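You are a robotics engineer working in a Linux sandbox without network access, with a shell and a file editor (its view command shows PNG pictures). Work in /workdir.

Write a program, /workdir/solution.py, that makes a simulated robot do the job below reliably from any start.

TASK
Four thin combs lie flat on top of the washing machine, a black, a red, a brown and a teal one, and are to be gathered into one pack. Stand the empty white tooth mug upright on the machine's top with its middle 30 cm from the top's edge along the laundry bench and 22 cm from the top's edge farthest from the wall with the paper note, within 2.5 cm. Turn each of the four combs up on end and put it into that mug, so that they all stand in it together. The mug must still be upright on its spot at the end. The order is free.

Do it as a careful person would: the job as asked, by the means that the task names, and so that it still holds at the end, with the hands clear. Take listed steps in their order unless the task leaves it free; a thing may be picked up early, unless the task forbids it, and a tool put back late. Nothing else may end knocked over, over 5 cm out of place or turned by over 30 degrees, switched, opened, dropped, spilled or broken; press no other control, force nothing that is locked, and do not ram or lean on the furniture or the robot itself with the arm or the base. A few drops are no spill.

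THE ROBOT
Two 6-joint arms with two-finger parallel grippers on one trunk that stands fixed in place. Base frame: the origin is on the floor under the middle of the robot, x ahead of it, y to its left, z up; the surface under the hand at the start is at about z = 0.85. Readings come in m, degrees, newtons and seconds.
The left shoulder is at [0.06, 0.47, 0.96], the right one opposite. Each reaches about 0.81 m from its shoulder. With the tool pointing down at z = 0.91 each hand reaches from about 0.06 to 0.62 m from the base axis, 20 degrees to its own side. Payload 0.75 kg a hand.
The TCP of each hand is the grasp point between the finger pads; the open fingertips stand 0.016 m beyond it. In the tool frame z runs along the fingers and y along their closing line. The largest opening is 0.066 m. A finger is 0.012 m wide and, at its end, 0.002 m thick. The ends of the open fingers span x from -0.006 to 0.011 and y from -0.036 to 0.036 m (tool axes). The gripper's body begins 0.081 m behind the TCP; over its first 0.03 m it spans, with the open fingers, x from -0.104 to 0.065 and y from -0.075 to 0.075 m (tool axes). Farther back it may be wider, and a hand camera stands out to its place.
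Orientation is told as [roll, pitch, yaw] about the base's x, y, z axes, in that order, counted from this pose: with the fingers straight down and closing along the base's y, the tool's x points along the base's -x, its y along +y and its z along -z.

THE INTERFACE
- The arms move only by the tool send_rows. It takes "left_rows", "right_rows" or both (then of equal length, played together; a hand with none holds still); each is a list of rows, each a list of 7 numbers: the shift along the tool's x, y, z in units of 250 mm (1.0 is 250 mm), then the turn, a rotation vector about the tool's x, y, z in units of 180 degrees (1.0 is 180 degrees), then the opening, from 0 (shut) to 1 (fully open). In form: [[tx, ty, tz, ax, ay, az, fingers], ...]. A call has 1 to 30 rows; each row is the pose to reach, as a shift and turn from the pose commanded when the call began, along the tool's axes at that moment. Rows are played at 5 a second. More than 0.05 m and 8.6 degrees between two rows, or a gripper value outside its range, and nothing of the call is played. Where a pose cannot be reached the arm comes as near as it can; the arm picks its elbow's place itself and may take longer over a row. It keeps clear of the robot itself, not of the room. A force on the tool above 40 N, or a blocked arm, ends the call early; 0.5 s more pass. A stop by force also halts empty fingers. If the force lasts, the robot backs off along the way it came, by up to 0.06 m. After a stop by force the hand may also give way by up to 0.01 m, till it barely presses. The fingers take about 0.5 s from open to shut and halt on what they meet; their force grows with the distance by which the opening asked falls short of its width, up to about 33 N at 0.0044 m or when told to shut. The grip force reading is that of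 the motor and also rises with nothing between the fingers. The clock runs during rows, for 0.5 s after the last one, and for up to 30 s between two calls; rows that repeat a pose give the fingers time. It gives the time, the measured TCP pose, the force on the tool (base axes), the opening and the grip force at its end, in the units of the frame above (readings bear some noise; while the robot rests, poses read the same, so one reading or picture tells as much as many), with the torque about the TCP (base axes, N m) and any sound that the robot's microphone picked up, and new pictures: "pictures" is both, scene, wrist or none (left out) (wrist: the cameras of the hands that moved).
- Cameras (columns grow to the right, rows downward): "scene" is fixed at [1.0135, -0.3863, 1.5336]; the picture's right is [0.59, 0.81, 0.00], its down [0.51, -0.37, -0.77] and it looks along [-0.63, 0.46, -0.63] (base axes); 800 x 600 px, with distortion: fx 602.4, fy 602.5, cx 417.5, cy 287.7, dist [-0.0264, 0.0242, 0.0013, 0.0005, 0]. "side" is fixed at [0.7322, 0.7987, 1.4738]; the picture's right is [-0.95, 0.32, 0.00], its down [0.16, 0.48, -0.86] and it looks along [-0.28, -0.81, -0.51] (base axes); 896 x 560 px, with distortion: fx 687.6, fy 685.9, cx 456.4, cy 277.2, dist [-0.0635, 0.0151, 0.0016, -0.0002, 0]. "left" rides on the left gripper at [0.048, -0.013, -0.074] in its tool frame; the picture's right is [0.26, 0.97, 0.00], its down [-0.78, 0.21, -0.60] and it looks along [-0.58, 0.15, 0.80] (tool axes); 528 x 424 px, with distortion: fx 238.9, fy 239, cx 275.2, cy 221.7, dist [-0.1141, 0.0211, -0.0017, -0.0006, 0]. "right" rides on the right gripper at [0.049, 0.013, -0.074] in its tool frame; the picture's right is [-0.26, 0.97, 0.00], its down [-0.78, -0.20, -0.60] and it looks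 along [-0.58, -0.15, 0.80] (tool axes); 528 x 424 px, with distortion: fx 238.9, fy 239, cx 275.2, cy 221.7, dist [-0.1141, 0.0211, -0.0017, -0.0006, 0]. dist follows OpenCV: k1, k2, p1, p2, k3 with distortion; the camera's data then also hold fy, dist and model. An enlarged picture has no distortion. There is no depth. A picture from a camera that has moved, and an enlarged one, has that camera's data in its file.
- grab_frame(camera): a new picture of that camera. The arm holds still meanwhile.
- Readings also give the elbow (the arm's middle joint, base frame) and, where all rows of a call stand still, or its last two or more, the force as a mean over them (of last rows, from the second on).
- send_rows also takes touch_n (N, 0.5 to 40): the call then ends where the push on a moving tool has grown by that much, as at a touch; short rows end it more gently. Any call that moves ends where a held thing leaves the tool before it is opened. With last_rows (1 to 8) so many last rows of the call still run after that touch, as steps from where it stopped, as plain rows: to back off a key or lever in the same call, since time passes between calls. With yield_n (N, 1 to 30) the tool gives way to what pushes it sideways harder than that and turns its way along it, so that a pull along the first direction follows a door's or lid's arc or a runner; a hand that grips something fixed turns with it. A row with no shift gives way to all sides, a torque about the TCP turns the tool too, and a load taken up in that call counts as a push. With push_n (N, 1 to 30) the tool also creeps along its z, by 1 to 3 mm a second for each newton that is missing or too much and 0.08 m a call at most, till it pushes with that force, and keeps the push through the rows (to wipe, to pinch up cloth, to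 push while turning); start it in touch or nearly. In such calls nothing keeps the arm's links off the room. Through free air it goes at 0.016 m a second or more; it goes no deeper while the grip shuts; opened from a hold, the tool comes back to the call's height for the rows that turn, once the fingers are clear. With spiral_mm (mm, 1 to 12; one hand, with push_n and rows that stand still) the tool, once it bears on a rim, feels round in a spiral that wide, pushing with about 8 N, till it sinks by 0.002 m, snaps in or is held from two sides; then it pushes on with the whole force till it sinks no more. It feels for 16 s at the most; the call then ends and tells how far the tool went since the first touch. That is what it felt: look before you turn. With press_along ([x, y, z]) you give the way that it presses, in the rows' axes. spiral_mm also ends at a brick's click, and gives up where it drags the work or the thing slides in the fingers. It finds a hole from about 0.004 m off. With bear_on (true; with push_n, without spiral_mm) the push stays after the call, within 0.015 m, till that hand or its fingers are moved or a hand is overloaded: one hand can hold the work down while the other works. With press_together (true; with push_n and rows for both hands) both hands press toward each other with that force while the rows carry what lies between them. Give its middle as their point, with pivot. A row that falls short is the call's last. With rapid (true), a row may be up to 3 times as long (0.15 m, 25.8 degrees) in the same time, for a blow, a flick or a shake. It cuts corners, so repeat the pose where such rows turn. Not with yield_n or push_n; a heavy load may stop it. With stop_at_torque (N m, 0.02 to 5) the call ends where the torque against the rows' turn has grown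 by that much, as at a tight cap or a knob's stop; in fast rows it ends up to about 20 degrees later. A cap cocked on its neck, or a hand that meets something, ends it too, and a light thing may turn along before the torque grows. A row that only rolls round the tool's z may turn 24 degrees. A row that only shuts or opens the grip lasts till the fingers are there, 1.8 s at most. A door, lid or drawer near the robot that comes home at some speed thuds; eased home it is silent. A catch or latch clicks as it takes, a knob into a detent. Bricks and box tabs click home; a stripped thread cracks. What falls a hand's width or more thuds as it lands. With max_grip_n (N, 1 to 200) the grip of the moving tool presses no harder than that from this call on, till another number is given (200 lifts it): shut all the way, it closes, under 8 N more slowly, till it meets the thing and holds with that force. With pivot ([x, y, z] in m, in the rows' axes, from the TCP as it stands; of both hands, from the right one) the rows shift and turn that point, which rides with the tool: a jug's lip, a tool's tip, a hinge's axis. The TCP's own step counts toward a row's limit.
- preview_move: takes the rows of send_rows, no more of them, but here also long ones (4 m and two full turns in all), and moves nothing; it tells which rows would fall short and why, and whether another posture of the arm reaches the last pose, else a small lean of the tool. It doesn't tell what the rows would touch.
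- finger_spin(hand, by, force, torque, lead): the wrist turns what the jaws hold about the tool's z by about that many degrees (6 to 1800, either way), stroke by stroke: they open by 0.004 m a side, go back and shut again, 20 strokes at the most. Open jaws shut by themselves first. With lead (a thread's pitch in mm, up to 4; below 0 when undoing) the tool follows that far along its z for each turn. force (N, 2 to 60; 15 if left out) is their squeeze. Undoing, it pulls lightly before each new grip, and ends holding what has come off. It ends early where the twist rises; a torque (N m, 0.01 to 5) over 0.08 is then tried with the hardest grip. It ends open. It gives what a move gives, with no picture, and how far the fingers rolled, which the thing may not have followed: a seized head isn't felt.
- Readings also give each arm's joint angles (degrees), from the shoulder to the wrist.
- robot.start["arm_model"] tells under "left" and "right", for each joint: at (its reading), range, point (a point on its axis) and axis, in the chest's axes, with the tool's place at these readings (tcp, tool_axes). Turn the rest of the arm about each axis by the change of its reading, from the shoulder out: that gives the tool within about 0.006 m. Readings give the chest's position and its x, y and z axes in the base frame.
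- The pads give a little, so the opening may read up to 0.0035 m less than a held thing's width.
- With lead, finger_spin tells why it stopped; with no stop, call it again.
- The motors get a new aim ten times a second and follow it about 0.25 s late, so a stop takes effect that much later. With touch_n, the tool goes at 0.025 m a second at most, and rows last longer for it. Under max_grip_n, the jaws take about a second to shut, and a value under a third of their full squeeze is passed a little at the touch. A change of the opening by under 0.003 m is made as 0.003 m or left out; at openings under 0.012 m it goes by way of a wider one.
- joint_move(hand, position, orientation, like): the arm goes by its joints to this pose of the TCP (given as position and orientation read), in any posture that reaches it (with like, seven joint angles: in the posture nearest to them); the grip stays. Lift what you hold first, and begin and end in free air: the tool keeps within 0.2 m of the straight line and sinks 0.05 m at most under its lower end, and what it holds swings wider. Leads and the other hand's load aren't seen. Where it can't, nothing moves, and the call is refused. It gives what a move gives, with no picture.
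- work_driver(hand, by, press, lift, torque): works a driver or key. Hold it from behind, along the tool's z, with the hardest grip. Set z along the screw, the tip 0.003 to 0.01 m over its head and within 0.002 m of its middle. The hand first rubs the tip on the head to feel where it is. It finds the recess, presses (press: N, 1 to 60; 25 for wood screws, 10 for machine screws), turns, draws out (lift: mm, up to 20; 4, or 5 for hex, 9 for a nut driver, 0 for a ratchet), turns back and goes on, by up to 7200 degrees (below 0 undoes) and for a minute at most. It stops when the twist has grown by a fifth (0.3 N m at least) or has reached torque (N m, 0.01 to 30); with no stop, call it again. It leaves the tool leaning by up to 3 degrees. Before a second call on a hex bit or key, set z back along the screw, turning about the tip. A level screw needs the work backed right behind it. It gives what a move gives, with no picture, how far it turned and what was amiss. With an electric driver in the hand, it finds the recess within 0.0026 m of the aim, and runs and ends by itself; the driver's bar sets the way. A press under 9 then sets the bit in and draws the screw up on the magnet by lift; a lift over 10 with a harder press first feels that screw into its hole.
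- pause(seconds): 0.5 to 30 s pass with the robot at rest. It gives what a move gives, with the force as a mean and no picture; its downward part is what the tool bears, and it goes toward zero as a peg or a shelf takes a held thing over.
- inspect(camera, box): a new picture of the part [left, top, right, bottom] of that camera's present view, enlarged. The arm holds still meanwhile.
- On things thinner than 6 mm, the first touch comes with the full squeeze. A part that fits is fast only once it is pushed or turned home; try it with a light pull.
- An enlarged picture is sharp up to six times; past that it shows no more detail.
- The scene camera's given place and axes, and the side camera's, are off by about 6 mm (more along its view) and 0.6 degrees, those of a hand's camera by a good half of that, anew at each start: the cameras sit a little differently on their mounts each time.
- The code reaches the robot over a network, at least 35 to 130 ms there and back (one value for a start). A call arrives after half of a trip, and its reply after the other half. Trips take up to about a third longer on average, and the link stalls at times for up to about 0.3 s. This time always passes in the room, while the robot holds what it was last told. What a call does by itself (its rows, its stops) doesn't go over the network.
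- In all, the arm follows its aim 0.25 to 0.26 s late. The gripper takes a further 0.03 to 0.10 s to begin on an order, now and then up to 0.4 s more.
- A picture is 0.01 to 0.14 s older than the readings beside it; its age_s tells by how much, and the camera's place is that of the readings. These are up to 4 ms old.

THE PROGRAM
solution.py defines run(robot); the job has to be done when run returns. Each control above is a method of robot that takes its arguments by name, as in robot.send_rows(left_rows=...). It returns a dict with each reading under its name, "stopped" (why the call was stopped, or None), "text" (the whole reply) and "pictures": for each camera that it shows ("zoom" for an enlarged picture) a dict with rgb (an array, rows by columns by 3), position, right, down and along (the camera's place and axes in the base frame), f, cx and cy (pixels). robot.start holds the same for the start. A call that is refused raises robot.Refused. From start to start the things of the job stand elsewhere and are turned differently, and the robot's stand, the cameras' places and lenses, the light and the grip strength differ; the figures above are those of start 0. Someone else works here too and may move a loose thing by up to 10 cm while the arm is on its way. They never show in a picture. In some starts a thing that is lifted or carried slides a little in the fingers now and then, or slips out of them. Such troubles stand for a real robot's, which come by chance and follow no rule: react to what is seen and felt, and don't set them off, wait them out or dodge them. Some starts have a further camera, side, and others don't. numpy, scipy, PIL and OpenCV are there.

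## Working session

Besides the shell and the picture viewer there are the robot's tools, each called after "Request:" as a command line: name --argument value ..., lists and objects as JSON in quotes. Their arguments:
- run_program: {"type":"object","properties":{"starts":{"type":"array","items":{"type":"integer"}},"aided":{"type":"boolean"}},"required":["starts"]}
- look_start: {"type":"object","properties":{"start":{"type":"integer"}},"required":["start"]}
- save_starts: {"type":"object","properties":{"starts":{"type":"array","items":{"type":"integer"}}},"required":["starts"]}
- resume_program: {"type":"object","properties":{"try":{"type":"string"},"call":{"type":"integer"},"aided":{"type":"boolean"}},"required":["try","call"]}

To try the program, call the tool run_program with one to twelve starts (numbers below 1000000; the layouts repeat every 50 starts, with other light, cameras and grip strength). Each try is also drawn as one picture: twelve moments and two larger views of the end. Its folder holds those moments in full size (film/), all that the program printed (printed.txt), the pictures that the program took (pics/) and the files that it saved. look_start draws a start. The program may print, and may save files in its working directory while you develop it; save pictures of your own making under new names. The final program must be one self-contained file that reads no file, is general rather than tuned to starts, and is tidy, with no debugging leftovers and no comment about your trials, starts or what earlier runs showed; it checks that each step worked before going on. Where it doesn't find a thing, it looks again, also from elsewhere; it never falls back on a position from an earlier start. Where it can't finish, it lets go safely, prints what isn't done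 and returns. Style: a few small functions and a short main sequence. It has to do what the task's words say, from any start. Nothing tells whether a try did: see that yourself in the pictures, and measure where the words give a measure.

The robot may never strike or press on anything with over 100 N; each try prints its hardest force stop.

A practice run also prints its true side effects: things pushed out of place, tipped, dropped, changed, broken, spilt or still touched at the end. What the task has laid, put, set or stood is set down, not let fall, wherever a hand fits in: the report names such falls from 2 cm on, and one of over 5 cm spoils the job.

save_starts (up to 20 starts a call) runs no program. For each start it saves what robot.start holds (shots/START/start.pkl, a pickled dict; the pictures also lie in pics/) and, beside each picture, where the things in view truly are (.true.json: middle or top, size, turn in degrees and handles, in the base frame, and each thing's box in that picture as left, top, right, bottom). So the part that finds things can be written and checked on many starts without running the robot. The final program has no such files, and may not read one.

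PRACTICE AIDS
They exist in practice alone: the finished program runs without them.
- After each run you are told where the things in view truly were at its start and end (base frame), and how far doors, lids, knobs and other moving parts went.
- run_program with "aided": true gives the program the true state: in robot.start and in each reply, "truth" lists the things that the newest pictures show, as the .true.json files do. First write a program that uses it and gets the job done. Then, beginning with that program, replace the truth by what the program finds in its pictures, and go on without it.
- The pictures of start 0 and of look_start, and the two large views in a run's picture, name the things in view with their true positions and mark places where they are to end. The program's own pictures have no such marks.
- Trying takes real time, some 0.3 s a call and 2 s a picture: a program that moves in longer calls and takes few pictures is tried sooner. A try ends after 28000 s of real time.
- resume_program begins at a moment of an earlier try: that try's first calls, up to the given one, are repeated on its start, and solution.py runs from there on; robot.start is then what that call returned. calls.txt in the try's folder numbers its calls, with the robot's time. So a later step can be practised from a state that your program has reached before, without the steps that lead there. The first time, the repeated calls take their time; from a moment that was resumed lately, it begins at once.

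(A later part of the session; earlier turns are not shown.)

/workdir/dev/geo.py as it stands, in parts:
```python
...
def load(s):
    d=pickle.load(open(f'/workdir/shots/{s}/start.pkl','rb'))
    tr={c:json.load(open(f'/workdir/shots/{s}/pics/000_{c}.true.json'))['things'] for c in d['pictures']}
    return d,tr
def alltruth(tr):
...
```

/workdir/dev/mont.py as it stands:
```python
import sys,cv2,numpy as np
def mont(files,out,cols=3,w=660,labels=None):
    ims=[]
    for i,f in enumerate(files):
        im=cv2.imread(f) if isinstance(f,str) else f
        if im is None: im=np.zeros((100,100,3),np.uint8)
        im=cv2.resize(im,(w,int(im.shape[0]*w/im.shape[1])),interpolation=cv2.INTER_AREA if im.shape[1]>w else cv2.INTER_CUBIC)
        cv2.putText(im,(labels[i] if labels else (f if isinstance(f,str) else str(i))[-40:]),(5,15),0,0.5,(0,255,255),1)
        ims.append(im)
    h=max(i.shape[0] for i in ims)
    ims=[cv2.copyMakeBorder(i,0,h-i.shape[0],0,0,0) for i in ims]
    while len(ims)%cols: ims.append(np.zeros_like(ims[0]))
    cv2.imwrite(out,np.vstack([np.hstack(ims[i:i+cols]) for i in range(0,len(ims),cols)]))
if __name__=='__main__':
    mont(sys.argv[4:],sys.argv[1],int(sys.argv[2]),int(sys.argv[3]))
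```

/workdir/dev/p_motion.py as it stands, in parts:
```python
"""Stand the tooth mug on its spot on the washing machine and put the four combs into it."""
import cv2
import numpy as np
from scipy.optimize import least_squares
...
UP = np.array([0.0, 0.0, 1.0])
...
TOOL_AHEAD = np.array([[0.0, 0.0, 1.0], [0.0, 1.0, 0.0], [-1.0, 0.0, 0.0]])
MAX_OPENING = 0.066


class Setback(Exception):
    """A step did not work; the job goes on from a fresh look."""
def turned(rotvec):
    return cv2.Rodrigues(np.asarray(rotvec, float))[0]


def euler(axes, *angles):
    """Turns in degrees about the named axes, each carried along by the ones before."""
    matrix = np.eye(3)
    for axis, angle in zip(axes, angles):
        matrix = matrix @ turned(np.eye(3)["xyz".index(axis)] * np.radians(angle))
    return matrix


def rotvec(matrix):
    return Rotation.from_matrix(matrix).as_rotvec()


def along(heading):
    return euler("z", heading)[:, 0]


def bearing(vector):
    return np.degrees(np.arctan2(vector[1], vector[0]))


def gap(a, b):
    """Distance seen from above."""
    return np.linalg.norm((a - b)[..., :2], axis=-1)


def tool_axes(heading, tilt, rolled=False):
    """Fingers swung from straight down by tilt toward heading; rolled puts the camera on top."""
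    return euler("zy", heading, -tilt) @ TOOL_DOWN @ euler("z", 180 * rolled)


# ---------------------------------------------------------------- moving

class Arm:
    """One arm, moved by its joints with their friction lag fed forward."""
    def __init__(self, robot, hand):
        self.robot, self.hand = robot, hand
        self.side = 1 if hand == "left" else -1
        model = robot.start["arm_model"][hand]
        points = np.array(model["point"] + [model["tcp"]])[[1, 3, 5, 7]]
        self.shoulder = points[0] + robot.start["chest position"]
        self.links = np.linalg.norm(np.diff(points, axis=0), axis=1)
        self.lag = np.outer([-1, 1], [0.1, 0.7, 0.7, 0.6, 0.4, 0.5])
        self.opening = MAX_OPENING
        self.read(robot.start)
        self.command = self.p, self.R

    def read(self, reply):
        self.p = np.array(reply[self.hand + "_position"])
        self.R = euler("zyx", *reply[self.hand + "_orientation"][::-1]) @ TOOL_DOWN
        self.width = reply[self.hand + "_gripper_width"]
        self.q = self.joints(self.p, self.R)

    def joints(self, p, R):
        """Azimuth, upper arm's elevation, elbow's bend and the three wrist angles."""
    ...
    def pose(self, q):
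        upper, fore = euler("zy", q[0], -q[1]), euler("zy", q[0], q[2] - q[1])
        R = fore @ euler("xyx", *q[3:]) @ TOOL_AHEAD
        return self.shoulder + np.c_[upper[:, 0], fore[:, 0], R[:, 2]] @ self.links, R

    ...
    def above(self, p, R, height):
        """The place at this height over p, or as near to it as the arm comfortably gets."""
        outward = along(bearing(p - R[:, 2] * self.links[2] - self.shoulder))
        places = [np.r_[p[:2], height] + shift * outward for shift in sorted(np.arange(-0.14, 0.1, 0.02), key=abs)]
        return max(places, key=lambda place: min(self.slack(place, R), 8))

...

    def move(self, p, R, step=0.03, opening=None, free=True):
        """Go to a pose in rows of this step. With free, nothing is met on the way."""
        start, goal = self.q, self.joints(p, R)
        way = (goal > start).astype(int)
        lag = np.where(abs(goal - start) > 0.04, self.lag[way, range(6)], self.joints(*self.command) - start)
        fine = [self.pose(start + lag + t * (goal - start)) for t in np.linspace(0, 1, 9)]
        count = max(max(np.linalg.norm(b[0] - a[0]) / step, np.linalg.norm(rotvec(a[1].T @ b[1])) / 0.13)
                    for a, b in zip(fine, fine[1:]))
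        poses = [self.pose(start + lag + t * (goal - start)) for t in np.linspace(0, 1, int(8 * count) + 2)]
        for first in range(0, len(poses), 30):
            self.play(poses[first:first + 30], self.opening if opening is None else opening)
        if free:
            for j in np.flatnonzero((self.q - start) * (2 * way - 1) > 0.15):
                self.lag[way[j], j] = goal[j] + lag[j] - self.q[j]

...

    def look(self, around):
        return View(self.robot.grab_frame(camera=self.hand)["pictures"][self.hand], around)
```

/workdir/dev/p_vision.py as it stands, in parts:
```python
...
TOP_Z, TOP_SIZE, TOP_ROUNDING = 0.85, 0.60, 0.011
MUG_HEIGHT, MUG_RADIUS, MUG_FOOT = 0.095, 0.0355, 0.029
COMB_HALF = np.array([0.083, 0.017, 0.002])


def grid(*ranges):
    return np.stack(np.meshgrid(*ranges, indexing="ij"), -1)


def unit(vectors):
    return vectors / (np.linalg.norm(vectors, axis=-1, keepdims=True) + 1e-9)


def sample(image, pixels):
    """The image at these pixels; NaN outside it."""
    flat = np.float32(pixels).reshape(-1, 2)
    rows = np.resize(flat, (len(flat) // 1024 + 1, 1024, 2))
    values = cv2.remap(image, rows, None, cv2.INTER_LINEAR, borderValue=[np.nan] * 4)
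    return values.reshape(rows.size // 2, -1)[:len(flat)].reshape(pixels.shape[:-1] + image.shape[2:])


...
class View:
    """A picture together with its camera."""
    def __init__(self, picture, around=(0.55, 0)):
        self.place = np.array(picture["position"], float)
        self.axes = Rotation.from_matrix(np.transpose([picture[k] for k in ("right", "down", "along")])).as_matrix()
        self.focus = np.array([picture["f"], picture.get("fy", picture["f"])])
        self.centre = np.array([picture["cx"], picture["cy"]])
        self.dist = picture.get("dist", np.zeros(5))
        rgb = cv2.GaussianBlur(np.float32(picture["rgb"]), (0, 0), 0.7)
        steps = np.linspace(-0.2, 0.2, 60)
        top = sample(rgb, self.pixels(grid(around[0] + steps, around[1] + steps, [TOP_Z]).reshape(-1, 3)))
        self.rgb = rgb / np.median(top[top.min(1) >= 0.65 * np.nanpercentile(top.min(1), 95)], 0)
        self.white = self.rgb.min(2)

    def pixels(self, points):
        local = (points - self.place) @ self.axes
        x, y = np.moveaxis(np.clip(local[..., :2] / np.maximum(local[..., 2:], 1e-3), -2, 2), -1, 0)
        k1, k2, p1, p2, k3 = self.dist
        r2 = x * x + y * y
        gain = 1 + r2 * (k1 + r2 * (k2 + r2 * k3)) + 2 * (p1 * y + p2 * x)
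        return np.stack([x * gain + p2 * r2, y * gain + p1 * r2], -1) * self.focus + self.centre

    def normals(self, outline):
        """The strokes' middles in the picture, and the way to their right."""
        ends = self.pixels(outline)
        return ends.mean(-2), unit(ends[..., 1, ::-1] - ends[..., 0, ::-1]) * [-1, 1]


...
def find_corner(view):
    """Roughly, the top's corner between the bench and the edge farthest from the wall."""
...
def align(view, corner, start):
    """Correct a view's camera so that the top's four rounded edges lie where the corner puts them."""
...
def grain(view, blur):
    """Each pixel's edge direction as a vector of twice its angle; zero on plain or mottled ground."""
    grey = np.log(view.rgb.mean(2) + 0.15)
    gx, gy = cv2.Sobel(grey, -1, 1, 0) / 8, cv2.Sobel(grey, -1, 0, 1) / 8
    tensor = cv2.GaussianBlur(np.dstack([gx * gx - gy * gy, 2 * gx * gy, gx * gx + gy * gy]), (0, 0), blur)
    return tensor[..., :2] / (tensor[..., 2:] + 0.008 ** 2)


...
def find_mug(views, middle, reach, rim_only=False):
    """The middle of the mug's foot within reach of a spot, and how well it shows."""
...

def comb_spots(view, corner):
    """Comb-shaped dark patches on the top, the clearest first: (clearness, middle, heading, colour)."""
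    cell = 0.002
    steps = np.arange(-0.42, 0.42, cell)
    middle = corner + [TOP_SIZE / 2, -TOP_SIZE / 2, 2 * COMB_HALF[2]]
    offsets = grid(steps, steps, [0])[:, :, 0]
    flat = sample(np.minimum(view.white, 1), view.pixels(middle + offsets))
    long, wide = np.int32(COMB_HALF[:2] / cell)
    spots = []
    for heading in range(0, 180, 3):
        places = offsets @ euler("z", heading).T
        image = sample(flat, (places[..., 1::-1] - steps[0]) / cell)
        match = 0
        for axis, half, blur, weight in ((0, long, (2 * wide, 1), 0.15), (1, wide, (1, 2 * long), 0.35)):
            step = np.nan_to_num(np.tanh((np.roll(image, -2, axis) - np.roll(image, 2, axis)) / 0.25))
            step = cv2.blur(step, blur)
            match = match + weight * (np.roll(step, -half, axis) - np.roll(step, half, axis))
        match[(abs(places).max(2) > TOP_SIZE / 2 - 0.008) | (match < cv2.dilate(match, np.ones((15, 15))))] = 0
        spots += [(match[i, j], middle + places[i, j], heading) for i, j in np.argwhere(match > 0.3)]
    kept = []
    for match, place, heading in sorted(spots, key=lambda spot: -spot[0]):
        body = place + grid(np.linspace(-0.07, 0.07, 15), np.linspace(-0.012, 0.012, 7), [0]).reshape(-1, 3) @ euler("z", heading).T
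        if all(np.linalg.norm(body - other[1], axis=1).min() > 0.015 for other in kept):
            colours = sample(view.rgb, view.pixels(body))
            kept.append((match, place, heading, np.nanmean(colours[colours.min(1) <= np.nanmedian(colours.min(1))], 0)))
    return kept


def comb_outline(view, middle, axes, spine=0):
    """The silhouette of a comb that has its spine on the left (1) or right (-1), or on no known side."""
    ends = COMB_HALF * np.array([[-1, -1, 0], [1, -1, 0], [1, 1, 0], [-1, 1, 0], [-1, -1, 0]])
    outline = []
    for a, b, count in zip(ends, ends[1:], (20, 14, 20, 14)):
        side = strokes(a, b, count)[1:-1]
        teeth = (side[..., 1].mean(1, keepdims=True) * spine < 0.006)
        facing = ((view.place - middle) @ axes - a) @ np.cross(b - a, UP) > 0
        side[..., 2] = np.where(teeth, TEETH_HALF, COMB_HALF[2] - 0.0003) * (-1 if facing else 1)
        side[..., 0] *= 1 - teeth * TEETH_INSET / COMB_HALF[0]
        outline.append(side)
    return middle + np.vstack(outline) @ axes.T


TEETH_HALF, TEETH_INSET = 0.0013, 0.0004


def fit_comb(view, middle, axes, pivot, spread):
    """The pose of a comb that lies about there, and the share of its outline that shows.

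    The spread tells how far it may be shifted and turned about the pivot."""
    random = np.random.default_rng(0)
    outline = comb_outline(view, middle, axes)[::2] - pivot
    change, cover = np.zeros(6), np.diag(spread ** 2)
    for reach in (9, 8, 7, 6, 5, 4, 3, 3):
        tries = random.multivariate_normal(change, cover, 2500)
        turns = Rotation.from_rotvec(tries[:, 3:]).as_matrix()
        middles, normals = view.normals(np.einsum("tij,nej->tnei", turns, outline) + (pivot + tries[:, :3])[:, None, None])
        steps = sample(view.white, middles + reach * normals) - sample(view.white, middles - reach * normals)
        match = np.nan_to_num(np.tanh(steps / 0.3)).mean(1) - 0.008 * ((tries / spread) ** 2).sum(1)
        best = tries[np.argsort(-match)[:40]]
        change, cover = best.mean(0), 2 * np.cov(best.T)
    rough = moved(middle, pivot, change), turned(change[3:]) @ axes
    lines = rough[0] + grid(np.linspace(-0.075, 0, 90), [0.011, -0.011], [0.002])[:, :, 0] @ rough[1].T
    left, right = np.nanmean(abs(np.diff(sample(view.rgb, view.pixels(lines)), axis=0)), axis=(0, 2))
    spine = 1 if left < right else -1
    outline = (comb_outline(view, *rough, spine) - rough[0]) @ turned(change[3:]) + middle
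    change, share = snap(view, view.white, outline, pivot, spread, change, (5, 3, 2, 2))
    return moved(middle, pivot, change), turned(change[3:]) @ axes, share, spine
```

```bash
cd /workdir/dev; python3 - <<'E'
s=open('p_motion.py').read()
a=s.index("    def move(self"); b=s.index("    def look(self")
s=s[:a]+'''    def move(self, p, R, step=0.015, opening=None, straight=True, free=True):
        """Go to a pose, straight or joint by joint, in rows of this step. With free, nothing is met on the way."""
        def on_way(t):
            if straight:
                return self.joints(*between((self.p, self.R), (p, R), t))
            return self.q + t * (self.joints(p, R) - self.q)

        fine = [self.pose(on_way(t)) for t in np.linspace(0, 1, 17)]
        count = max(max(np.linalg.norm(b[0] - a[0]) / step, np.linalg.norm(rotvec(a[1].T @ b[1])) / 0.1)
                    for a, b in zip(fine, fine[1:]))
        path = np.array([on_way(t) for t in np.linspace(0, 1, int(16 * count) + 2)])
        rate = np.gradient(path, axis=0) * (len(path) - 1)
        way = (rate > 0).astype(int)
        aims = path + np.where(abs(rate) > 0.04, self.lag[way, range(6)], self.joints(*self.command) - self.q)
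        if self.trail:
            self.trail.append((self.p, self.R, straight))
        for first in range(0, len(aims), 30):
            self.play([self.pose(q) for q in aims[first:first + 30]], self.opening if opening is None else opening)
        if free:
            for j in np.flatnonzero((self.q - path[(len(path) - 1) // 2]) * np.sign(rate[-1]) > 0.15):
                self.lag[way[-1, j], j] = np.clip(aims[-1, j] - self.q[j], -1.5, 1.5)

    def swing(self, p, R, opening=None):
        """A long move through free air."""
        self.move(p, R, 0.03, opening, straight=False)

    def settle(self, p, R):
        """Go straight to a pose, and make up for what is missing of it."""
        for _ in range(3):
            self.move(p, R)
            if np.linalg.norm(self.p - p) < 0.002:
                return

    def touch_down(self, p, R):
        """Come down on p from above, and end bearing lightly on whatever holds the hand up near it."""
        self.move(p + 0.009 * UP, R, free=False)
        for z in p[2] + np.arange(0.006, -0.009, -0.002):
            self.move(np.r_[p[:2], z], R, free=False)
            if self.p[2] - z > 0.0022:
                return self.move(np.r_[p[:2], self.p[2] - 0.001], R, free=False)

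    def take(self, thinnest, thickest):
        """Shut the fingers, and from then on remember the way back."""
        self.trail = [(self.p, self.R, True)]
        self.play([self.command] * 3, 0)
        if not thinnest < self.width < thickest:
            raise Setback(f"the {self.hand} fingers shut to {1000 * self.width:.0f} mm")

    def release(self, opening):
        self.play([self.command] * 3, opening)
        self.trail = []

    def park(self):
        """Put back what is still held, rise, and get out of the cameras' way."""
        way_back, self.trail = self.trail, []
        if way_back and self.width > 0.001:
            for p, R, straight in way_back[::-1]:
                if gap(p, way_back[0][0]) > 0.005 or p[2] > way_back[0][0][2] + 0.01:
                    self.move(p, R, straight=straight, free=False)
            self.touch_down(*way_back[0][:2])
            self.release(min(self.width + 0.02, MAX_OPENING))
        rest = np.array([0.17, 0.25 * self.side, 1.12])
        if self.p[2] < SAFE_Z - 0.02:
            self.move(self.p + 0.03 * UP, self.R, free=False)
            self.move(self.above(self.p, self.R, SAFE_Z), self.R)
        if np.linalg.norm(self.p - rest) > 0.03:
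            self.swing(rest, tool_axes(-60 * self.side, 15), MAX_OPENING)

'''+s[b:]
s=s.replace('''        self.opening = MAX_OPENING
''','''        self.opening, self.trail = MAX_OPENING, []
''').replace("MAX_OPENING = 0.066\n","MAX_OPENING = 0.066\nSAFE_Z = 1.07\n")
s=s.replace('''# ---------------------------------------------------------------- moving''','''def between(a, b, t):
    """The pose at this share of the straight way from pose a to pose b."""
    return a[0] + t * (b[0] - a[0]), a[1] @ turned(t * rotvec(a[1].T @ b[1]))


# ---------------------------------------------------------------- moving''')
open('p_motion.py','w').write(s)

s=open('p_vision.py').read()
s=s.replace('''    def normals(self''','''    def hide(self, points):
        """Leave out what lies behind the hull of these points, and all that is dark."""
        hidden = np.uint8(self.white < 0.35)
        cv2.fillConvexPoly(hidden, cv2.convexHull(np.int32(self.pixels(points).reshape(-1, 2))), 1)
        self.hidden = cv2.dilate(hidden, np.ones((7, 7))) > 0

    def normals(self''').replace('''        self.white = self.rgb.min(2)
''','''        self.white = self.rgb.min(2)
        self.hidden = np.zeros(self.white.shape, bool)
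''').replace('''    tensor = cv2.GaussianBlur(np.dstack([gx * gx - gy * gy, 2 * gx * gy, gx * gx + gy * gy]), (0, 0), blur)
''','''    gx[view.hidden] = gy[view.hidden] = 0
    tensor = cv2.GaussianBlur(np.dstack([gx * gx - gy * gy, 2 * gx * gy, gx * gx + gy * gy]), (0, 0), blur)
''')
a=s.index("    kept = []"); b=s.index("def comb_outline")
s=s[:a]+'''    kept = []
    for match, place, heading in sorted(spots, key=lambda spot: -spot[0]):
        body = place + COMB_BODY @ euler("z", heading).T
        if all(gap(body, other.middle).min() > 0.015 for other in kept):
            kept.append(Comb(match, colour_at(view, body), place, heading))
    return kept


'''+s[b:]
s=s.replace('''def comb_spots(view, corner):
    """Comb-shaped dark patches on the top, the clearest first: (clearness, middle, heading, colour)."""''','''def colour_at(view, points):
    """Which of the combs' colours the darker of these points have, if any."""
    colours = np.nan_to_num(sample(view.rgb, view.pixels(points)), nan=1)
    red, green, blue = colours[colours.min(1) <= np.percentile(colours.min(1), 35)].mean(0)
    dark = 1 - min(red, green, blue)
    if dark < 0.3:
        return None
    if abs(red - green) > 0.28 * dark or green - red > 0.15 * dark:
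        return "red" if red > green else "teal"
    return "brown" if red - blue > 0.085 * dark else "black"


def comb_spots(view, corner):
    """Comb-shaped dark patches on the top, the clearest first."""''').replace("match > 0.3)","match > 0.42)")
s=s.replace('''

TEETH_HALF, TEETH_INSET = 0.0013, 0.0004
''','').replace('''def grid(*ranges):
    return np.stack(np.meshgrid(*ranges, indexing="ij"), -1)
''','''def grid(*ranges):
    return np.stack(np.meshgrid(*ranges, indexing="ij"), -1)


COMB_BODY = grid(np.linspace(-0.075, 0.075, 16), np.linspace(-0.012, 0.012, 7), [0]).reshape(-1, 3)
Comb = namedtuple("Comb", "match colour middle heading")
''').replace('''COMB_HALF = np.array([0.083, 0.017, 0.002])
''','''COMB_HALF = np.array([0.083, 0.017, 0.002])
TEETH_HALF, TEETH_INSET = 0.0013, 0.0004
COLOURS = ("black", "red", "brown", "teal")
''').replace("turned(change[3:]) @ axes, share, spine","turned(change[3:]) @ axes, share")
open('p_vision.py','w').write(s)
s=open('p_motion.py').read()
s=s.replace("import cv2\n","from collections import namedtuple\nfrom itertools import product\n\nimport cv2\n")
open('p_motion.py','w').write(s)
E
cat > p_task.py <<'E'


# ---------------------------------------------------------------- the job

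SPOT = np.array([0.22, -0.30, 0.0])
FINGERTIP = np.array([0.006, 0.0, 0.016])
PINCH_AT, PINCH_OPENING = 0.055, 0.052
OVER_RIM, OVER_FLOOR, LEAN = MUG_HEIGHT + 0.025, 0.013, 7
HAND = np.vstack([grid(*box).reshape(-1, 3) for box in (
    ([0], [-0.028, 0.028], [0.016]),
    ([-0.015, 0.015], [-0.05, 0.05], [-0.03]),
    ([-0.035, 0.035], [-0.075, -0.035, 0, 0.035, 0.075], [-0.07, -0.11]),
    ([-0.104, -0.07, 0.075], [-0.03, 0, 0.03], [-0.06, -0.12]),
    ([-0.035, 0.035], [-0.035, 0.035], [-0.15, -0.2]))])
Plan = namedtuple("Plan", "merit comb arm heading tilt direct")


def pinch_pose(middle, axes, tilt):
    """The pose with the fingertips down on both sides of a comb's near end."""
    R = axes @ tool_axes(0, tilt)
    return middle - axes @ [PINCH_AT, 0, COMB_HALF[2]] - R @ FINGERTIP, R


def held_pose(tilt):
    """The middle and axes, in the tool's frame, of a comb that was pinched at this tilt."""
    p, R = pinch_pose(np.zeros(3), np.eye(3), tilt)
    return -p @ R, R.T


def upright_pose(held, tip, heading, lean):
    """The pose that has a held comb standing on this tip, its top leaning toward the heading."""
    middle, axes = held
    R = euler("zyx", heading, 90 + lean, 180) @ axes.T
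    return tip - R @ (middle + axes[:, 0] * COMB_HALF[0]), R


def body(comb):
    return comb.middle + COMB_BODY @ euler("z", comb.heading).T


class Job:
    """What is known of the things on the top, and the steps that are done with them."""

    def __init__(self, robot):
        self.robot = robot
        self.arms = [Arm(robot, "left"), Arm(robot, "right")]
        self.filler = self.heading = self.mug = self.spot = None
        self.inside, self.combs = set(), []

    def park(self):
        for arm in self.arms:
            arm.park()

    def survey(self):
        """Find the top's edges, the mug and the lying combs."""
        names = [name for name in ("scene", "side") if name in self.robot.start["pictures"]]
        views = [View(self.robot.grab_frame(camera=name)["pictures"][name]) for name in names]
        corners = [find_corner(view) for view in views]
        self.corner = np.mean(corners, 0)
        self.spot = self.corner + SPOT
        for view, corner in zip(views, corners):
            align(view, self.corner, corner)
        if self.filler is None:
            self.filler = min(self.arms, key=lambda arm: gap(arm.shoulder, self.spot))
            self.heading = bearing(self.spot - self.filler.shoulder) + 15 * self.filler.side
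        self.mug, match = find_mug(views, self.spot, 0.26)
        if match < 0.5:
            self.mug = None
            raise Setback("the mug is not seen standing on the top")
        spots = sorted((comb for view in views for comb in comb_spots(view, self.corner)), key=lambda c: c.match)
        self.combs = list({c.colour: c for c in spots if c.colour in COLOURS and c.colour not in self.inside}.values())

    def clearance(self, points):
        """How far these points stay from the mug, the combs in it and the things along the wall."""
        posts = [(self.mug, MUG_HEIGHT)] + [(self.mug + 0.03 * along(self.heading), 0.17)] * bool(self.inside)
        gaps = [np.maximum(gap(points, foot) - MUG_RADIUS, points[:, 2] - TOP_Z - height) for foot, height in posts]
        return np.min(gaps + [np.maximum(self.corner[0] + 0.38 - points[:, 0], points[:, 2] - 1.05)])

    def ease(self, arm, poses, shape=HAND):
        """How easily an arm goes straight through these poses; below zero it can't, or meets something."""
        slack = min(arm.slack(*pose) for pose in poses)
        if slack < 0:
            return slack
        way = [between(a, b, t) for a, b in zip(poses, poses[1:]) for t in np.linspace(0, 1, 5)]
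        room = self.clearance(np.vstack([p + shape @ R.T for p, R in way]))
        return min(min(arm.slack(*pose) for pose in way), 500 * (room - 0.005), 20)

    def pinch_ease(self, arm, middle, heading, tilt):
        p, R = pinch_pose(middle, euler("z", heading), tilt)
        hover, lifted = p - 0.09 * R[:, 2], p + 0.035 * UP
        places = arm.above(hover, R, SAFE_Z), hover, p, lifted, arm.above(lifted, R, SAFE_Z)
        return self.ease(arm, [(place, R) for place in places])

    def plan(self, comb):
        """The best way to pick up this comb, if there is one; direct where it can go on into the mug."""
        plans = []
        for arm, heading, tilt in product(self.arms, (comb.heading, comb.heading + 180), range(15, 56, 5)):
            ease = self.pinch_ease(arm, comb.middle, heading, tilt)
            direct = arm is self.filler and all(
                arm.slack(*upright_pose(held_pose(tilt), self.mug + height * UP, self.heading, lean)) > 4
                for height, lean in ((OVER_RIM, 0), (OVER_FLOOR, LEAN)))
            if ease > 0:
                plans.append(Plan(ease + 12 * direct - 0.3 * abs(tilt - 28), comb, arm, heading, tilt, direct))
        return max(plans, key=lambda plan: plan.merit, default=None)

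    def relay_route(self, plan):
        """A low way from the pinch to a free place where the filling arm takes the comb with ease."""
        others = np.vstack([body(comb) for comb in self.combs if comb is not plan.comb] + [self.spot, self.mug])
        places = []
        for x, y, heading in product(np.arange(-0.17, 0.07, 0.03), np.arange(-0.09, 0.1, 0.03), range(-120, 121, 30)):
            middle = self.spot + [x, y, COMB_HALF[2]]
            points = middle + COMB_BODY @ euler("z", heading).T
            if points[:, 0].min() > self.corner[0] + 0.02 and gap(points[:, None], others).min() > 0.035:
                taking = max(self.pinch_ease(self.filler, middle, h, 30) for h in (heading, heading + 180))
                ease = min(taking, self.pinch_ease(plan.arm, middle, heading, plan.tilt))
                places.append((ease - 20 * abs(x + 0.12) - 10 * abs(y), middle, heading))
        p, R = pinch_pose(plan.comb.middle, euler("z", plan.heading), plan.tilt)
        middle, axes = held_pose(plan.tilt)
        shape = np.vstack([HAND, middle + 1.2 * COMB_BODY @ axes.T])
        start = p + 0.035 * UP
        for merit, middle, heading in sorted(places, key=lambda place: -place[0])[:10]:
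            end, turn = pinch_pose(middle + 0.035 * UP, euler("z", heading), plan.tilt)
            for back in (0, 0.04, 0.08, 0.12):
                bend = start - back * along(plan.heading)
                for route in ([(bend, R), (end, turn)], [(bend, R), (bend, turn), (end, turn)]):
                    if merit > 0 and self.ease(plan.arm, [(start, R)] + route, shape) > 5:
                        return route
E
cat > t_plan.py <<'E'
from lib import *
class Rb: pass
def job_for(s):
    d,tr=geo.load(s); top,cs,m=geo.alltruth(tr); C=np.array(top['top'])+[-0.34,0.19,0]
    rb=Rb(); rb.start=d; J=Job(rb); J.corner=C; J.spot=J.mug=C+SPOT
    J.filler=min(J.arms,key=lambda a:gap(a.shoulder,J.spot)); J.heading=bearing(J.spot-J.filler.shoulder)+15*J.filler.side
    J.combs=[Comb(1,n,np.array(c['centre']),c['yaw']) for n,c in zip(('teal','brown','red','black'),cs)]
    return J
def play(J):
    out=''
    for it in range(12):
        if not J.combs: return True,out
        ps=sorted([p for p in map(J.plan,J.combs) if p],key=lambda p:-p.merit)
        for p in ps:
            if p.direct:
                J.combs=[c for c in J.combs if c is not p.comb]; J.inside.add(p.comb.colour); out+=f' {p.comb.colour}{p.tilt}({p.merit:.0f})'; break
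            r=J.relay_route(p)
            if r:
                e,R=r[-1]; m,ax=held_pose(p.tilt); c=Comb(1,p.comb.colour,np.r_[(e+R@m)[:2],0.852],bearing(R@ax[:,0]))
                J.combs=[c if x is p.comb else x for x in J.combs]; out+=f' {p.arm.hand[0]}>{p.comb.colour}{p.tilt}({p.merit:.0f})[{(c.middle-J.spot)[0]:.2f},{(c.middle-J.spot)[1]:.2f},{c.heading:.0f}]'; break
        else: return False,out+' STUCK '+str([(c.colour,bool(J.plan(c))) for c in J.combs])
    return False,out
if __name__=='__main__':
    for s in range(50):
        t=time.time(); J=job_for(s); ok,out=play(J); print(s,J.filler.hand[0],'%.1fs'%(time.time()-t),out)
E
python3 t_plan.py
```

```text
0 l 3.2s  red25(31) black25(31) brown35(29) r>teal30(19)[-0.14,0.00,90] teal30(31)
1 l 4.7s  black30(31) red40(28) r>teal30(19)[-0.14,0.06,60] teal30(31) r>brown30(19)[-0.14,0.00,90] brown30(31)
2 l 3.3s  red30(31) black30(31) brown35(23) r>teal30(19)[-0.14,0.00,90] teal30(31)
3 r 5.3s  teal30(31) brown30(31) l>black30(19)[-0.14,0.00,-90] black30(31) STUCK [('red', True)]
4 l 4.6s  red25(31) black25(31) r>teal30(19)[-0.17,-0.03,90] teal30(31) r>brown30(17)[-0.17,-0.03,90] brown30(31)
5 l 5.1s  red30(31) black30(31) r>teal30(19)[-0.14,0.00,90] teal30(31) r>brown50(13)[-0.14,-0.09,120] brown30(31)
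6 r 6.0s  teal30(31) brown35(29) l>red30(19)[-0.14,0.00,-90] red30(31) l>black30(19)[-0.14,0.00,-90] black30(31)
7 r 6.1s  teal30(31) brown45(27) l>red30(19)[-0.14,0.00,-90] red30(31) l>black25(19)[-0.17,0.00,-90] black30(31)
8 l 5.0s  red30(31) black20(30) r>teal30(19)[-0.14,0.06,60] teal30(31) r>brown30(19)[-0.14,0.00,90] brown30(31)
9 l 4.9s  red30(31) black25(31) r>teal30(19)[-0.14,0.06,60] teal30(31) r>brown30(19)[-0.14,0.00,90] brown30(31)
10 l 2.9s  black15(23) brown45(20) r>teal30(19)[-0.14,0.00,90] teal30(31) red55(12)
11 l 4.8s  red30(31) black30(31) r>teal30(19)[-0.17,0.03,90] teal30(31) r>brown30(19)[-0.14,0.00,90] brown30(31)
12 r 5.8s  teal30(31) brown30(31) l>red30(19)[-0.14,0.00,-90] red30(31) l>black20(18)[-0.14,0.00,-90] black30(31)
13 l 0.9s  red30(31) teal30(31) brown40(28) black15(22)
14 l 5.1s  red30(31) black30(31) r>teal30(19)[-0.14,0.00,90] teal30(31) r>brown30(19)[-0.14,0.00,90] brown30(31)
15 r 5.5s  teal30(31) brown30(31) l>red30(19)[-0.17,0.03,-90] red30(31) l>black30(19)[-0.17,0.03,-90] black30(31)
16 l 4.1s  red30(31) black30(26) r>teal30(19)[-0.17,0.03,90] teal30(31) r>brown35(18)[-0.14,0.00,90] brown30(31)
17 r 5.3s  teal30(31) brown30(31) l>red30(19)[-0.14,0.00,-90] red30(31) l>black25(17)[-0.17,0.00,-90] black30(31)
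18 l 5.0s  red30(31) black20(30) r>teal30(19)[-0.17,0.00,90] teal30(31) r>brown30(19)[-0.14,0.00,90] brown30(31)
19 l 4.7s  red30(31) r>teal30(19)[-0.14,0.06,60] teal30(31) r>brown30(19)[-0.14,0.00,90] brown30(31) black30(18)
20 r 2.4s  teal30(31) brown30(31) l>black25(19)[-0.14,0.00,-90] black30(31) red50(19)
21 l 5.0s  red25(31) r>teal30(19)[-0.17,0.00,90] teal30(31) r>brown30(19)[-0.14,0.00,90] brown30(31) black30(17)
22 l 3.1s  red30(31) black30(31) brown40(27) r>teal30(19)[-0.14,0.00,90] teal30(31)
23 l 4.3s  red30(31) black30(31) r>teal30(19)[-0.17,0.03,90] teal30(31) r>brown30(19)[-0.14,0.00,90] brown30(31)
24 r 5.3s  teal30(31) brown30(31) l>red30(19)[-0.14,0.00,-90] red30(31) l>black30(19)[-0.14,0.00,-90] black30(31)
25 l 5.2s  black30(31) red30(31) r>teal30(19)[-0.14,0.00,90] teal30(31) r>brown30(19)[-0.14,0.00,90] brown30(31)
26 l 4.0s  black30(31) r>teal30(19)[-0.17,-0.03,90] teal30(31) red40(18) STUCK [('brown', True)]
27 l 3.0s  red30(31) black30(31) brown35(29) r>teal30(19)[-0.14,0.00,90] teal30(31)
28 l 4.4s  black30(31) red30(31) r>teal30(19)[-0.17,0.00,90] teal30(31) STUCK [('brown', True)]
29 r 0.9s  brown30(31) teal25(31) black35(26) red30(24)
30 r 2.3s  teal30(31) brown30(31) l>black30(19)[-0.17,0.03,-90] black30(31) red40(11)
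31 r 5.2s  teal30(31) brown30(31) l>red30(19)[-0.17,0.03,-90] red30(31) l>black30(19)[-0.17,0.03,-90] black30(31)
32 r 2.4s  teal30(31) brown30(31) l>black30(19)[-0.14,0.00,-90] black30(31) red50(13)
33 l 2.9s  red30(31) black25(31) brown30(25) r>teal30(19)[-0.17,-0.03,90] teal30(31)
34 l 4.3s  black30(31) red25(31) r>teal30(19)[-0.17,0.03,90] teal30(31) r>brown30(19)[-0.14,0.00,90] brown30(31)
35 l 4.2s  red25(31) black25(30) r>teal30(19)[-0.17,-0.03,90] teal30(31) r>brown30(18)[-0.17,-0.03,90] brown30(31)
36 l 2.9s  red30(31) black30(31) brown50(21) r>teal30(19)[-0.14,0.00,90] teal30(31)
37 l 2.9s  brown30(31) red30(31) black30(31) r>teal30(19)[-0.14,0.00,90] teal30(31)
38 r 2.8s  teal30(31) brown30(31) red35(29) l>black30(19)[-0.14,0.00,-90] black30(31)
39 l 4.5s  red30(31) black25(31) r>teal30(19)[-0.17,0.00,90] teal30(31) r>brown30(19)[-0.17,-0.03,90] brown30(31)
40 r 5.4s  teal30(31) brown30(31) l>red30(19)[-0.14,0.00,-90] red30(31) l>black30(19)[-0.14,0.00,-90] black30(31)
41 r 5.4s  teal30(31) brown30(31) l>red30(19)[-0.14,0.00,-90] red30(31) l>black30(19)[-0.14,0.00,-90] black30(31)
42 l 3.0s  red30(31) black20(30) brown35(27) r>teal30(19)[-0.14,0.00,90] teal30(31)
43 l 4.6s  red30(31) black20(30) r>teal30(19)[-0.14,0.06,60] teal30(31) r>brown30(19)[-0.14,0.00,90] brown30(31)
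44 l 4.7s  black25(31) red15(28) r>teal30(19)[-0.17,0.00,90] teal30(31) r>brown30(19)[-0.14,0.00,90] brown30(31)
45 l 3.0s  red30(31) black25(31) brown50(23) r>teal35(15)[-0.14,-0.09,120] teal30(31)
46 r 5.4s  teal30(31) brown30(31) l>red30(19)[-0.14,0.00,-90] red30(31) l>black30(19)[-0.14,0.00,-90] black30(31)
47 l 3.1s  red30(31) brown25(29) black15(24) r>teal30(19)[-0.14,0.00,90] teal30(31)
48 r 3.0s  teal30(31) brown30(31) red45(20) l>black30(19)[-0.14,0.00,-90] black30(31)
49 l 4.2s  red30(31) black25(30) r>teal30(19)[-0.17,0.03,90] teal30(31) r>brown30(19)[-0.14,0.00,90] brown30(31)
```

```bash
cd /workdir; ls dev; wc -l dev/p_*.py; cat dev/p_motion.py
```

```text
camerr.py
comb.npz
corner.npy
e1.py
e2.py
e3.py
exp_base.py
exp_util.py
geo.py
kin.py
lib.py
mont.py
p_motion.py
p_task.py
p_vision.py
rect.py
stats.py
summ.py
t_comb.py
t_corner.py
t_corner2.py
t_fit.py
t_hand.py
t_mug.py
t_mug2.py
t_plan.py
  193 dev/p_motion.py
  127 dev/p_task.py
  242 dev/p_vision.py
  562 total
"""Stand the tooth mug on its spot on the washing machine and put the four combs into it."""
from collections import namedtuple
from itertools import product

import cv2
import numpy as np
from scipy.optimize import least_squares
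from scipy.spatial.transform import Rotation

UP = np.array([0.0, 0.0, 1.0])
TOOL_DOWN = np.diag([-1.0, 1.0, -1.0])
TOOL_AHEAD = np.array([[0.0, 0.0, 1.0], [0.0, 1.0, 0.0], [-1.0, 0.0, 0.0]])
MAX_OPENING = 0.066
SAFE_Z = 1.07


class Setback(Exception):
    """A step did not work; the job goes on from a fresh look."""


def turned(rotvec):
    return cv2.Rodrigues(np.asarray(rotvec, float))[0]


def euler(axes, *angles):
    """Turns in degrees about the named axes, each carried along by the ones before."""
    matrix = np.eye(3)
    for axis, angle in zip(axes, angles):
        matrix = matrix @ turned(np.eye(3)["xyz".index(axis)] * np.radians(angle))
    return matrix


def rotvec(matrix):
    return Rotation.from_matrix(matrix).as_rotvec()


def along(heading):
    return euler("z", heading)[:, 0]


def bearing(vector):
    return np.degrees(np.arctan2(vector[1], vector[0]))


def gap(a, b):
    """Distance seen from above."""
    return np.linalg.norm((a - b)[..., :2], axis=-1)


def tool_axes(heading, tilt, rolled=False):
    """Fingers swung from straight down by tilt toward heading; rolled puts the camera on top."""
    return euler("zy", heading, -tilt) @ TOOL_DOWN @ euler("z", 180 * rolled)


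def between(a, b, t):
    """The pose at this share of the straight way from pose a to pose b."""
    return a[0] + t * (b[0] - a[0]), a[1] @ turned(t * rotvec(a[1].T @ b[1]))


# ---------------------------------------------------------------- moving

class Arm:
    """One arm, moved by its joints with their friction lag fed forward."""

    def __init__(self, robot, hand):
        self.robot, self.hand = robot, hand
        self.side = 1 if hand == "left" else -1
        model = robot.start["arm_model"][hand]
        points = np.array(model["point"] + [model["tcp"]])[[1, 3, 5, 7]]
        self.shoulder = points[0] + robot.start["chest position"]
        self.links = np.linalg.norm(np.diff(points, axis=0), axis=1)
        self.lag = np.outer([-1, 1], [0.1, 0.7, 0.7, 0.6, 0.4, 0.5])
        self.opening, self.trail = MAX_OPENING, []
        self.read(robot.start)
        self.command = self.p, self.R

    def read(self, reply):
        self.p = np.array(reply[self.hand + "_position"])
        self.R = euler("zyx", *reply[self.hand + "_orientation"][::-1]) @ TOOL_DOWN
        self.width = reply[self.hand + "_gripper_width"]
        self.q = self.joints(self.p, self.R)

    def joints(self, p, R):
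        """Azimuth, upper arm's elevation, elbow's bend and the three wrist angles."""
        upper, fore, hand = self.links
        wrist = p - hand * R[:, 2] - self.shoulder
        far = min(np.linalg.norm(wrist), upper + fore - 1e-4)
        rise = np.degrees(np.arctan2(wrist[2], np.hypot(*wrist[:2]))
                          + np.arccos((far ** 2 + upper ** 2 - fore ** 2) / (2 * far * upper)))
        bend = np.degrees(np.arccos((far ** 2 - upper ** 2 - fore ** 2) / (2 * upper * fore)))
        rest = euler("zy", bearing(wrist), bend - rise).T @ R @ TOOL_AHEAD.T
        hand = np.arctan2(rest[1, 0], -rest[2, 0]), np.arccos(rest[0, 0]), np.arctan2(rest[0, 1], rest[0, 2])
        return np.r_[bearing(wrist), rise, bend, np.degrees(hand)]

    def pose(self, q):
        upper, fore = euler("zy", q[0], -q[1]), euler("zy", q[0], q[2] - q[1])
        R = fore @ euler("xyx", *q[3:]) @ TOOL_AHEAD
        return self.shoulder + np.c_[upper[:, 0], fore[:, 0], R[:, 2]] @ self.links, R

    def slack(self, p, R):
        """Degrees that the pose lies inside the joints' comfortable range."""
        q = self.joints(p, R)
        return min(q[2] - 16, 140 - q[2], 130 - abs(q[3]), q[4] - 8, 122 - q[4], 172 - abs(q[5]))

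    def above(self, p, R, height):
        """The place at this height over p, or as near to it as the arm comfortably gets."""
        outward = along(bearing(p - R[:, 2] * self.links[2] - self.shoulder))
        places = [np.r_[p[:2], height] + shift * outward for shift in sorted(np.arange(-0.14, 0.1, 0.02), key=abs)]
        return max(places, key=lambda place: min(self.slack(place, R), 8))

    def play(self, poses, opening):
        p0, R0 = self.command
        rows = [[*map(float, R0.T @ (p - p0) / 0.25), *map(float, rotvec(R0.T @ R) / np.pi),
                 float(opening / MAX_OPENING)] for p, R in poses]
        reply = self.robot.send_rows(**{self.hand + "_rows": rows}, pictures="none")
        self.read(reply)
        self.opening, self.command = opening, poses[-1]
        astray = (np.linalg.norm(self.p - self.command[0]) > 0.04
                  or np.linalg.norm(rotvec(self.R.T @ self.command[1])) > 0.12)
        if reply["stopped"] or astray:
            self.command = self.p, self.R
            raise Setback(f"the {self.hand} arm did not get there: {reply['stopped'] or 'it fell short'}")

    def move(self, p, R, step=0.015, opening=None, straight=True, free=True):
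        """Go to a pose, straight or joint by joint, in rows of this step. With free, nothing is met on the way."""
        def on_way(t):
            if straight:
                return self.joints(*between((self.p, self.R), (p, R), t))
            return self.q + t * (self.joints(p, R) - self.q)

        fine = [self.pose(on_way(t)) for t in np.linspace(0, 1, 17)]
        count = max(max(np.linalg.norm(b[0] - a[0]) / step, np.linalg.norm(rotvec(a[1].T @ b[1])) / 0.1)
                    for a, b in zip(fine, fine[1:]))
        path = np.array([on_way(t) for t in np.linspace(0, 1, int(16 * count) + 2)])
        rate = np.gradient(path, axis=0) * (len(path) - 1)
        way = (rate > 0).astype(int)
        aims = path + np.where(abs(rate) > 0.04, self.lag[way, range(6)], self.joints(*self.command) - self.q)
        if self.trail:
            self.trail.append((self.p, self.R, straight))
        for first in range(0, len(aims), 30):
            self.play([self.pose(q) for q in aims[first:first + 30]], self.opening if opening is None else opening)
        if free:
            for j in np.flatnonzero((self.q - path[(len(path) - 1) // 2]) * np.sign(rate[-1]) > 0.15):
                self.lag[way[-1, j], j] = np.clip(aims[-1, j] - self.q[j], -1.5, 1.5)

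    def swing(self, p, R, opening=None):
        """A long move through free air."""
        self.move(p, R, 0.03, opening, straight=False)

    def settle(self, p, R):
        """Go straight to a pose, and make up for what is missing of it."""
        for _ in range(3):
            self.move(p, R)
            if np.linalg.norm(self.p - p) < 0.002:
                return

    def touch_down(self, p, R):
        """Come down on p from above, and end bearing lightly on whatever holds the hand up near it."""
        self.move(p + 0.009 * UP, R, free=False)
        for z in p[2] + np.arange(0.006, -0.009, -0.002):
            self.move(np.r_[p[:2], z], R, free=False)
            if self.p[2] - z > 0.0022:
                return self.move(np.r_[p[:2], self.p[2] - 0.001], R, free=False)

    def take(self, thinnest, thickest):
        """Shut the fingers, and from then on remember the way back."""
        self.trail = [(self.p, self.R, True)]
        self.play([self.command] * 3, 0)
        if not thinnest < self.width < thickest:
            raise Setback(f"the {self.hand} fingers shut to {1000 * self.width:.0f} mm")

    def release(self, opening):
        self.play([self.command] * 3, opening)
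        self.trail = []

    def park(self):
        """Put back what is still held, rise, and get out of the cameras' way."""
        way_back, self.trail = self.trail, []
        if way_back and self.width > 0.001:
            for p, R, straight in way_back[::-1]:
                if gap(p, way_back[0][0]) > 0.005 or p[2] > way_back[0][0][2] + 0.01:
                    self.move(p, R, straight=straight, free=False)
            self.touch_down(*way_back[0][:2])
            self.release(min(self.width + 0.02, MAX_OPENING))
        rest = np.array([0.17, 0.25 * self.side, 1.12])
        if self.p[2] < SAFE_Z - 0.02:
            self.move(self.p + 0.03 * UP, self.R, free=False)
            self.move(self.above(self.p, self.R, SAFE_Z), self.R)
        if np.linalg.norm(self.p - rest) > 0.03:
            self.swing(rest, tool_axes(-60 * self.side, 15), MAX_OPENING)

    def look(self, around):
        return View(self.robot.grab_frame(camera=self.hand)["pictures"][self.hand], around)
```

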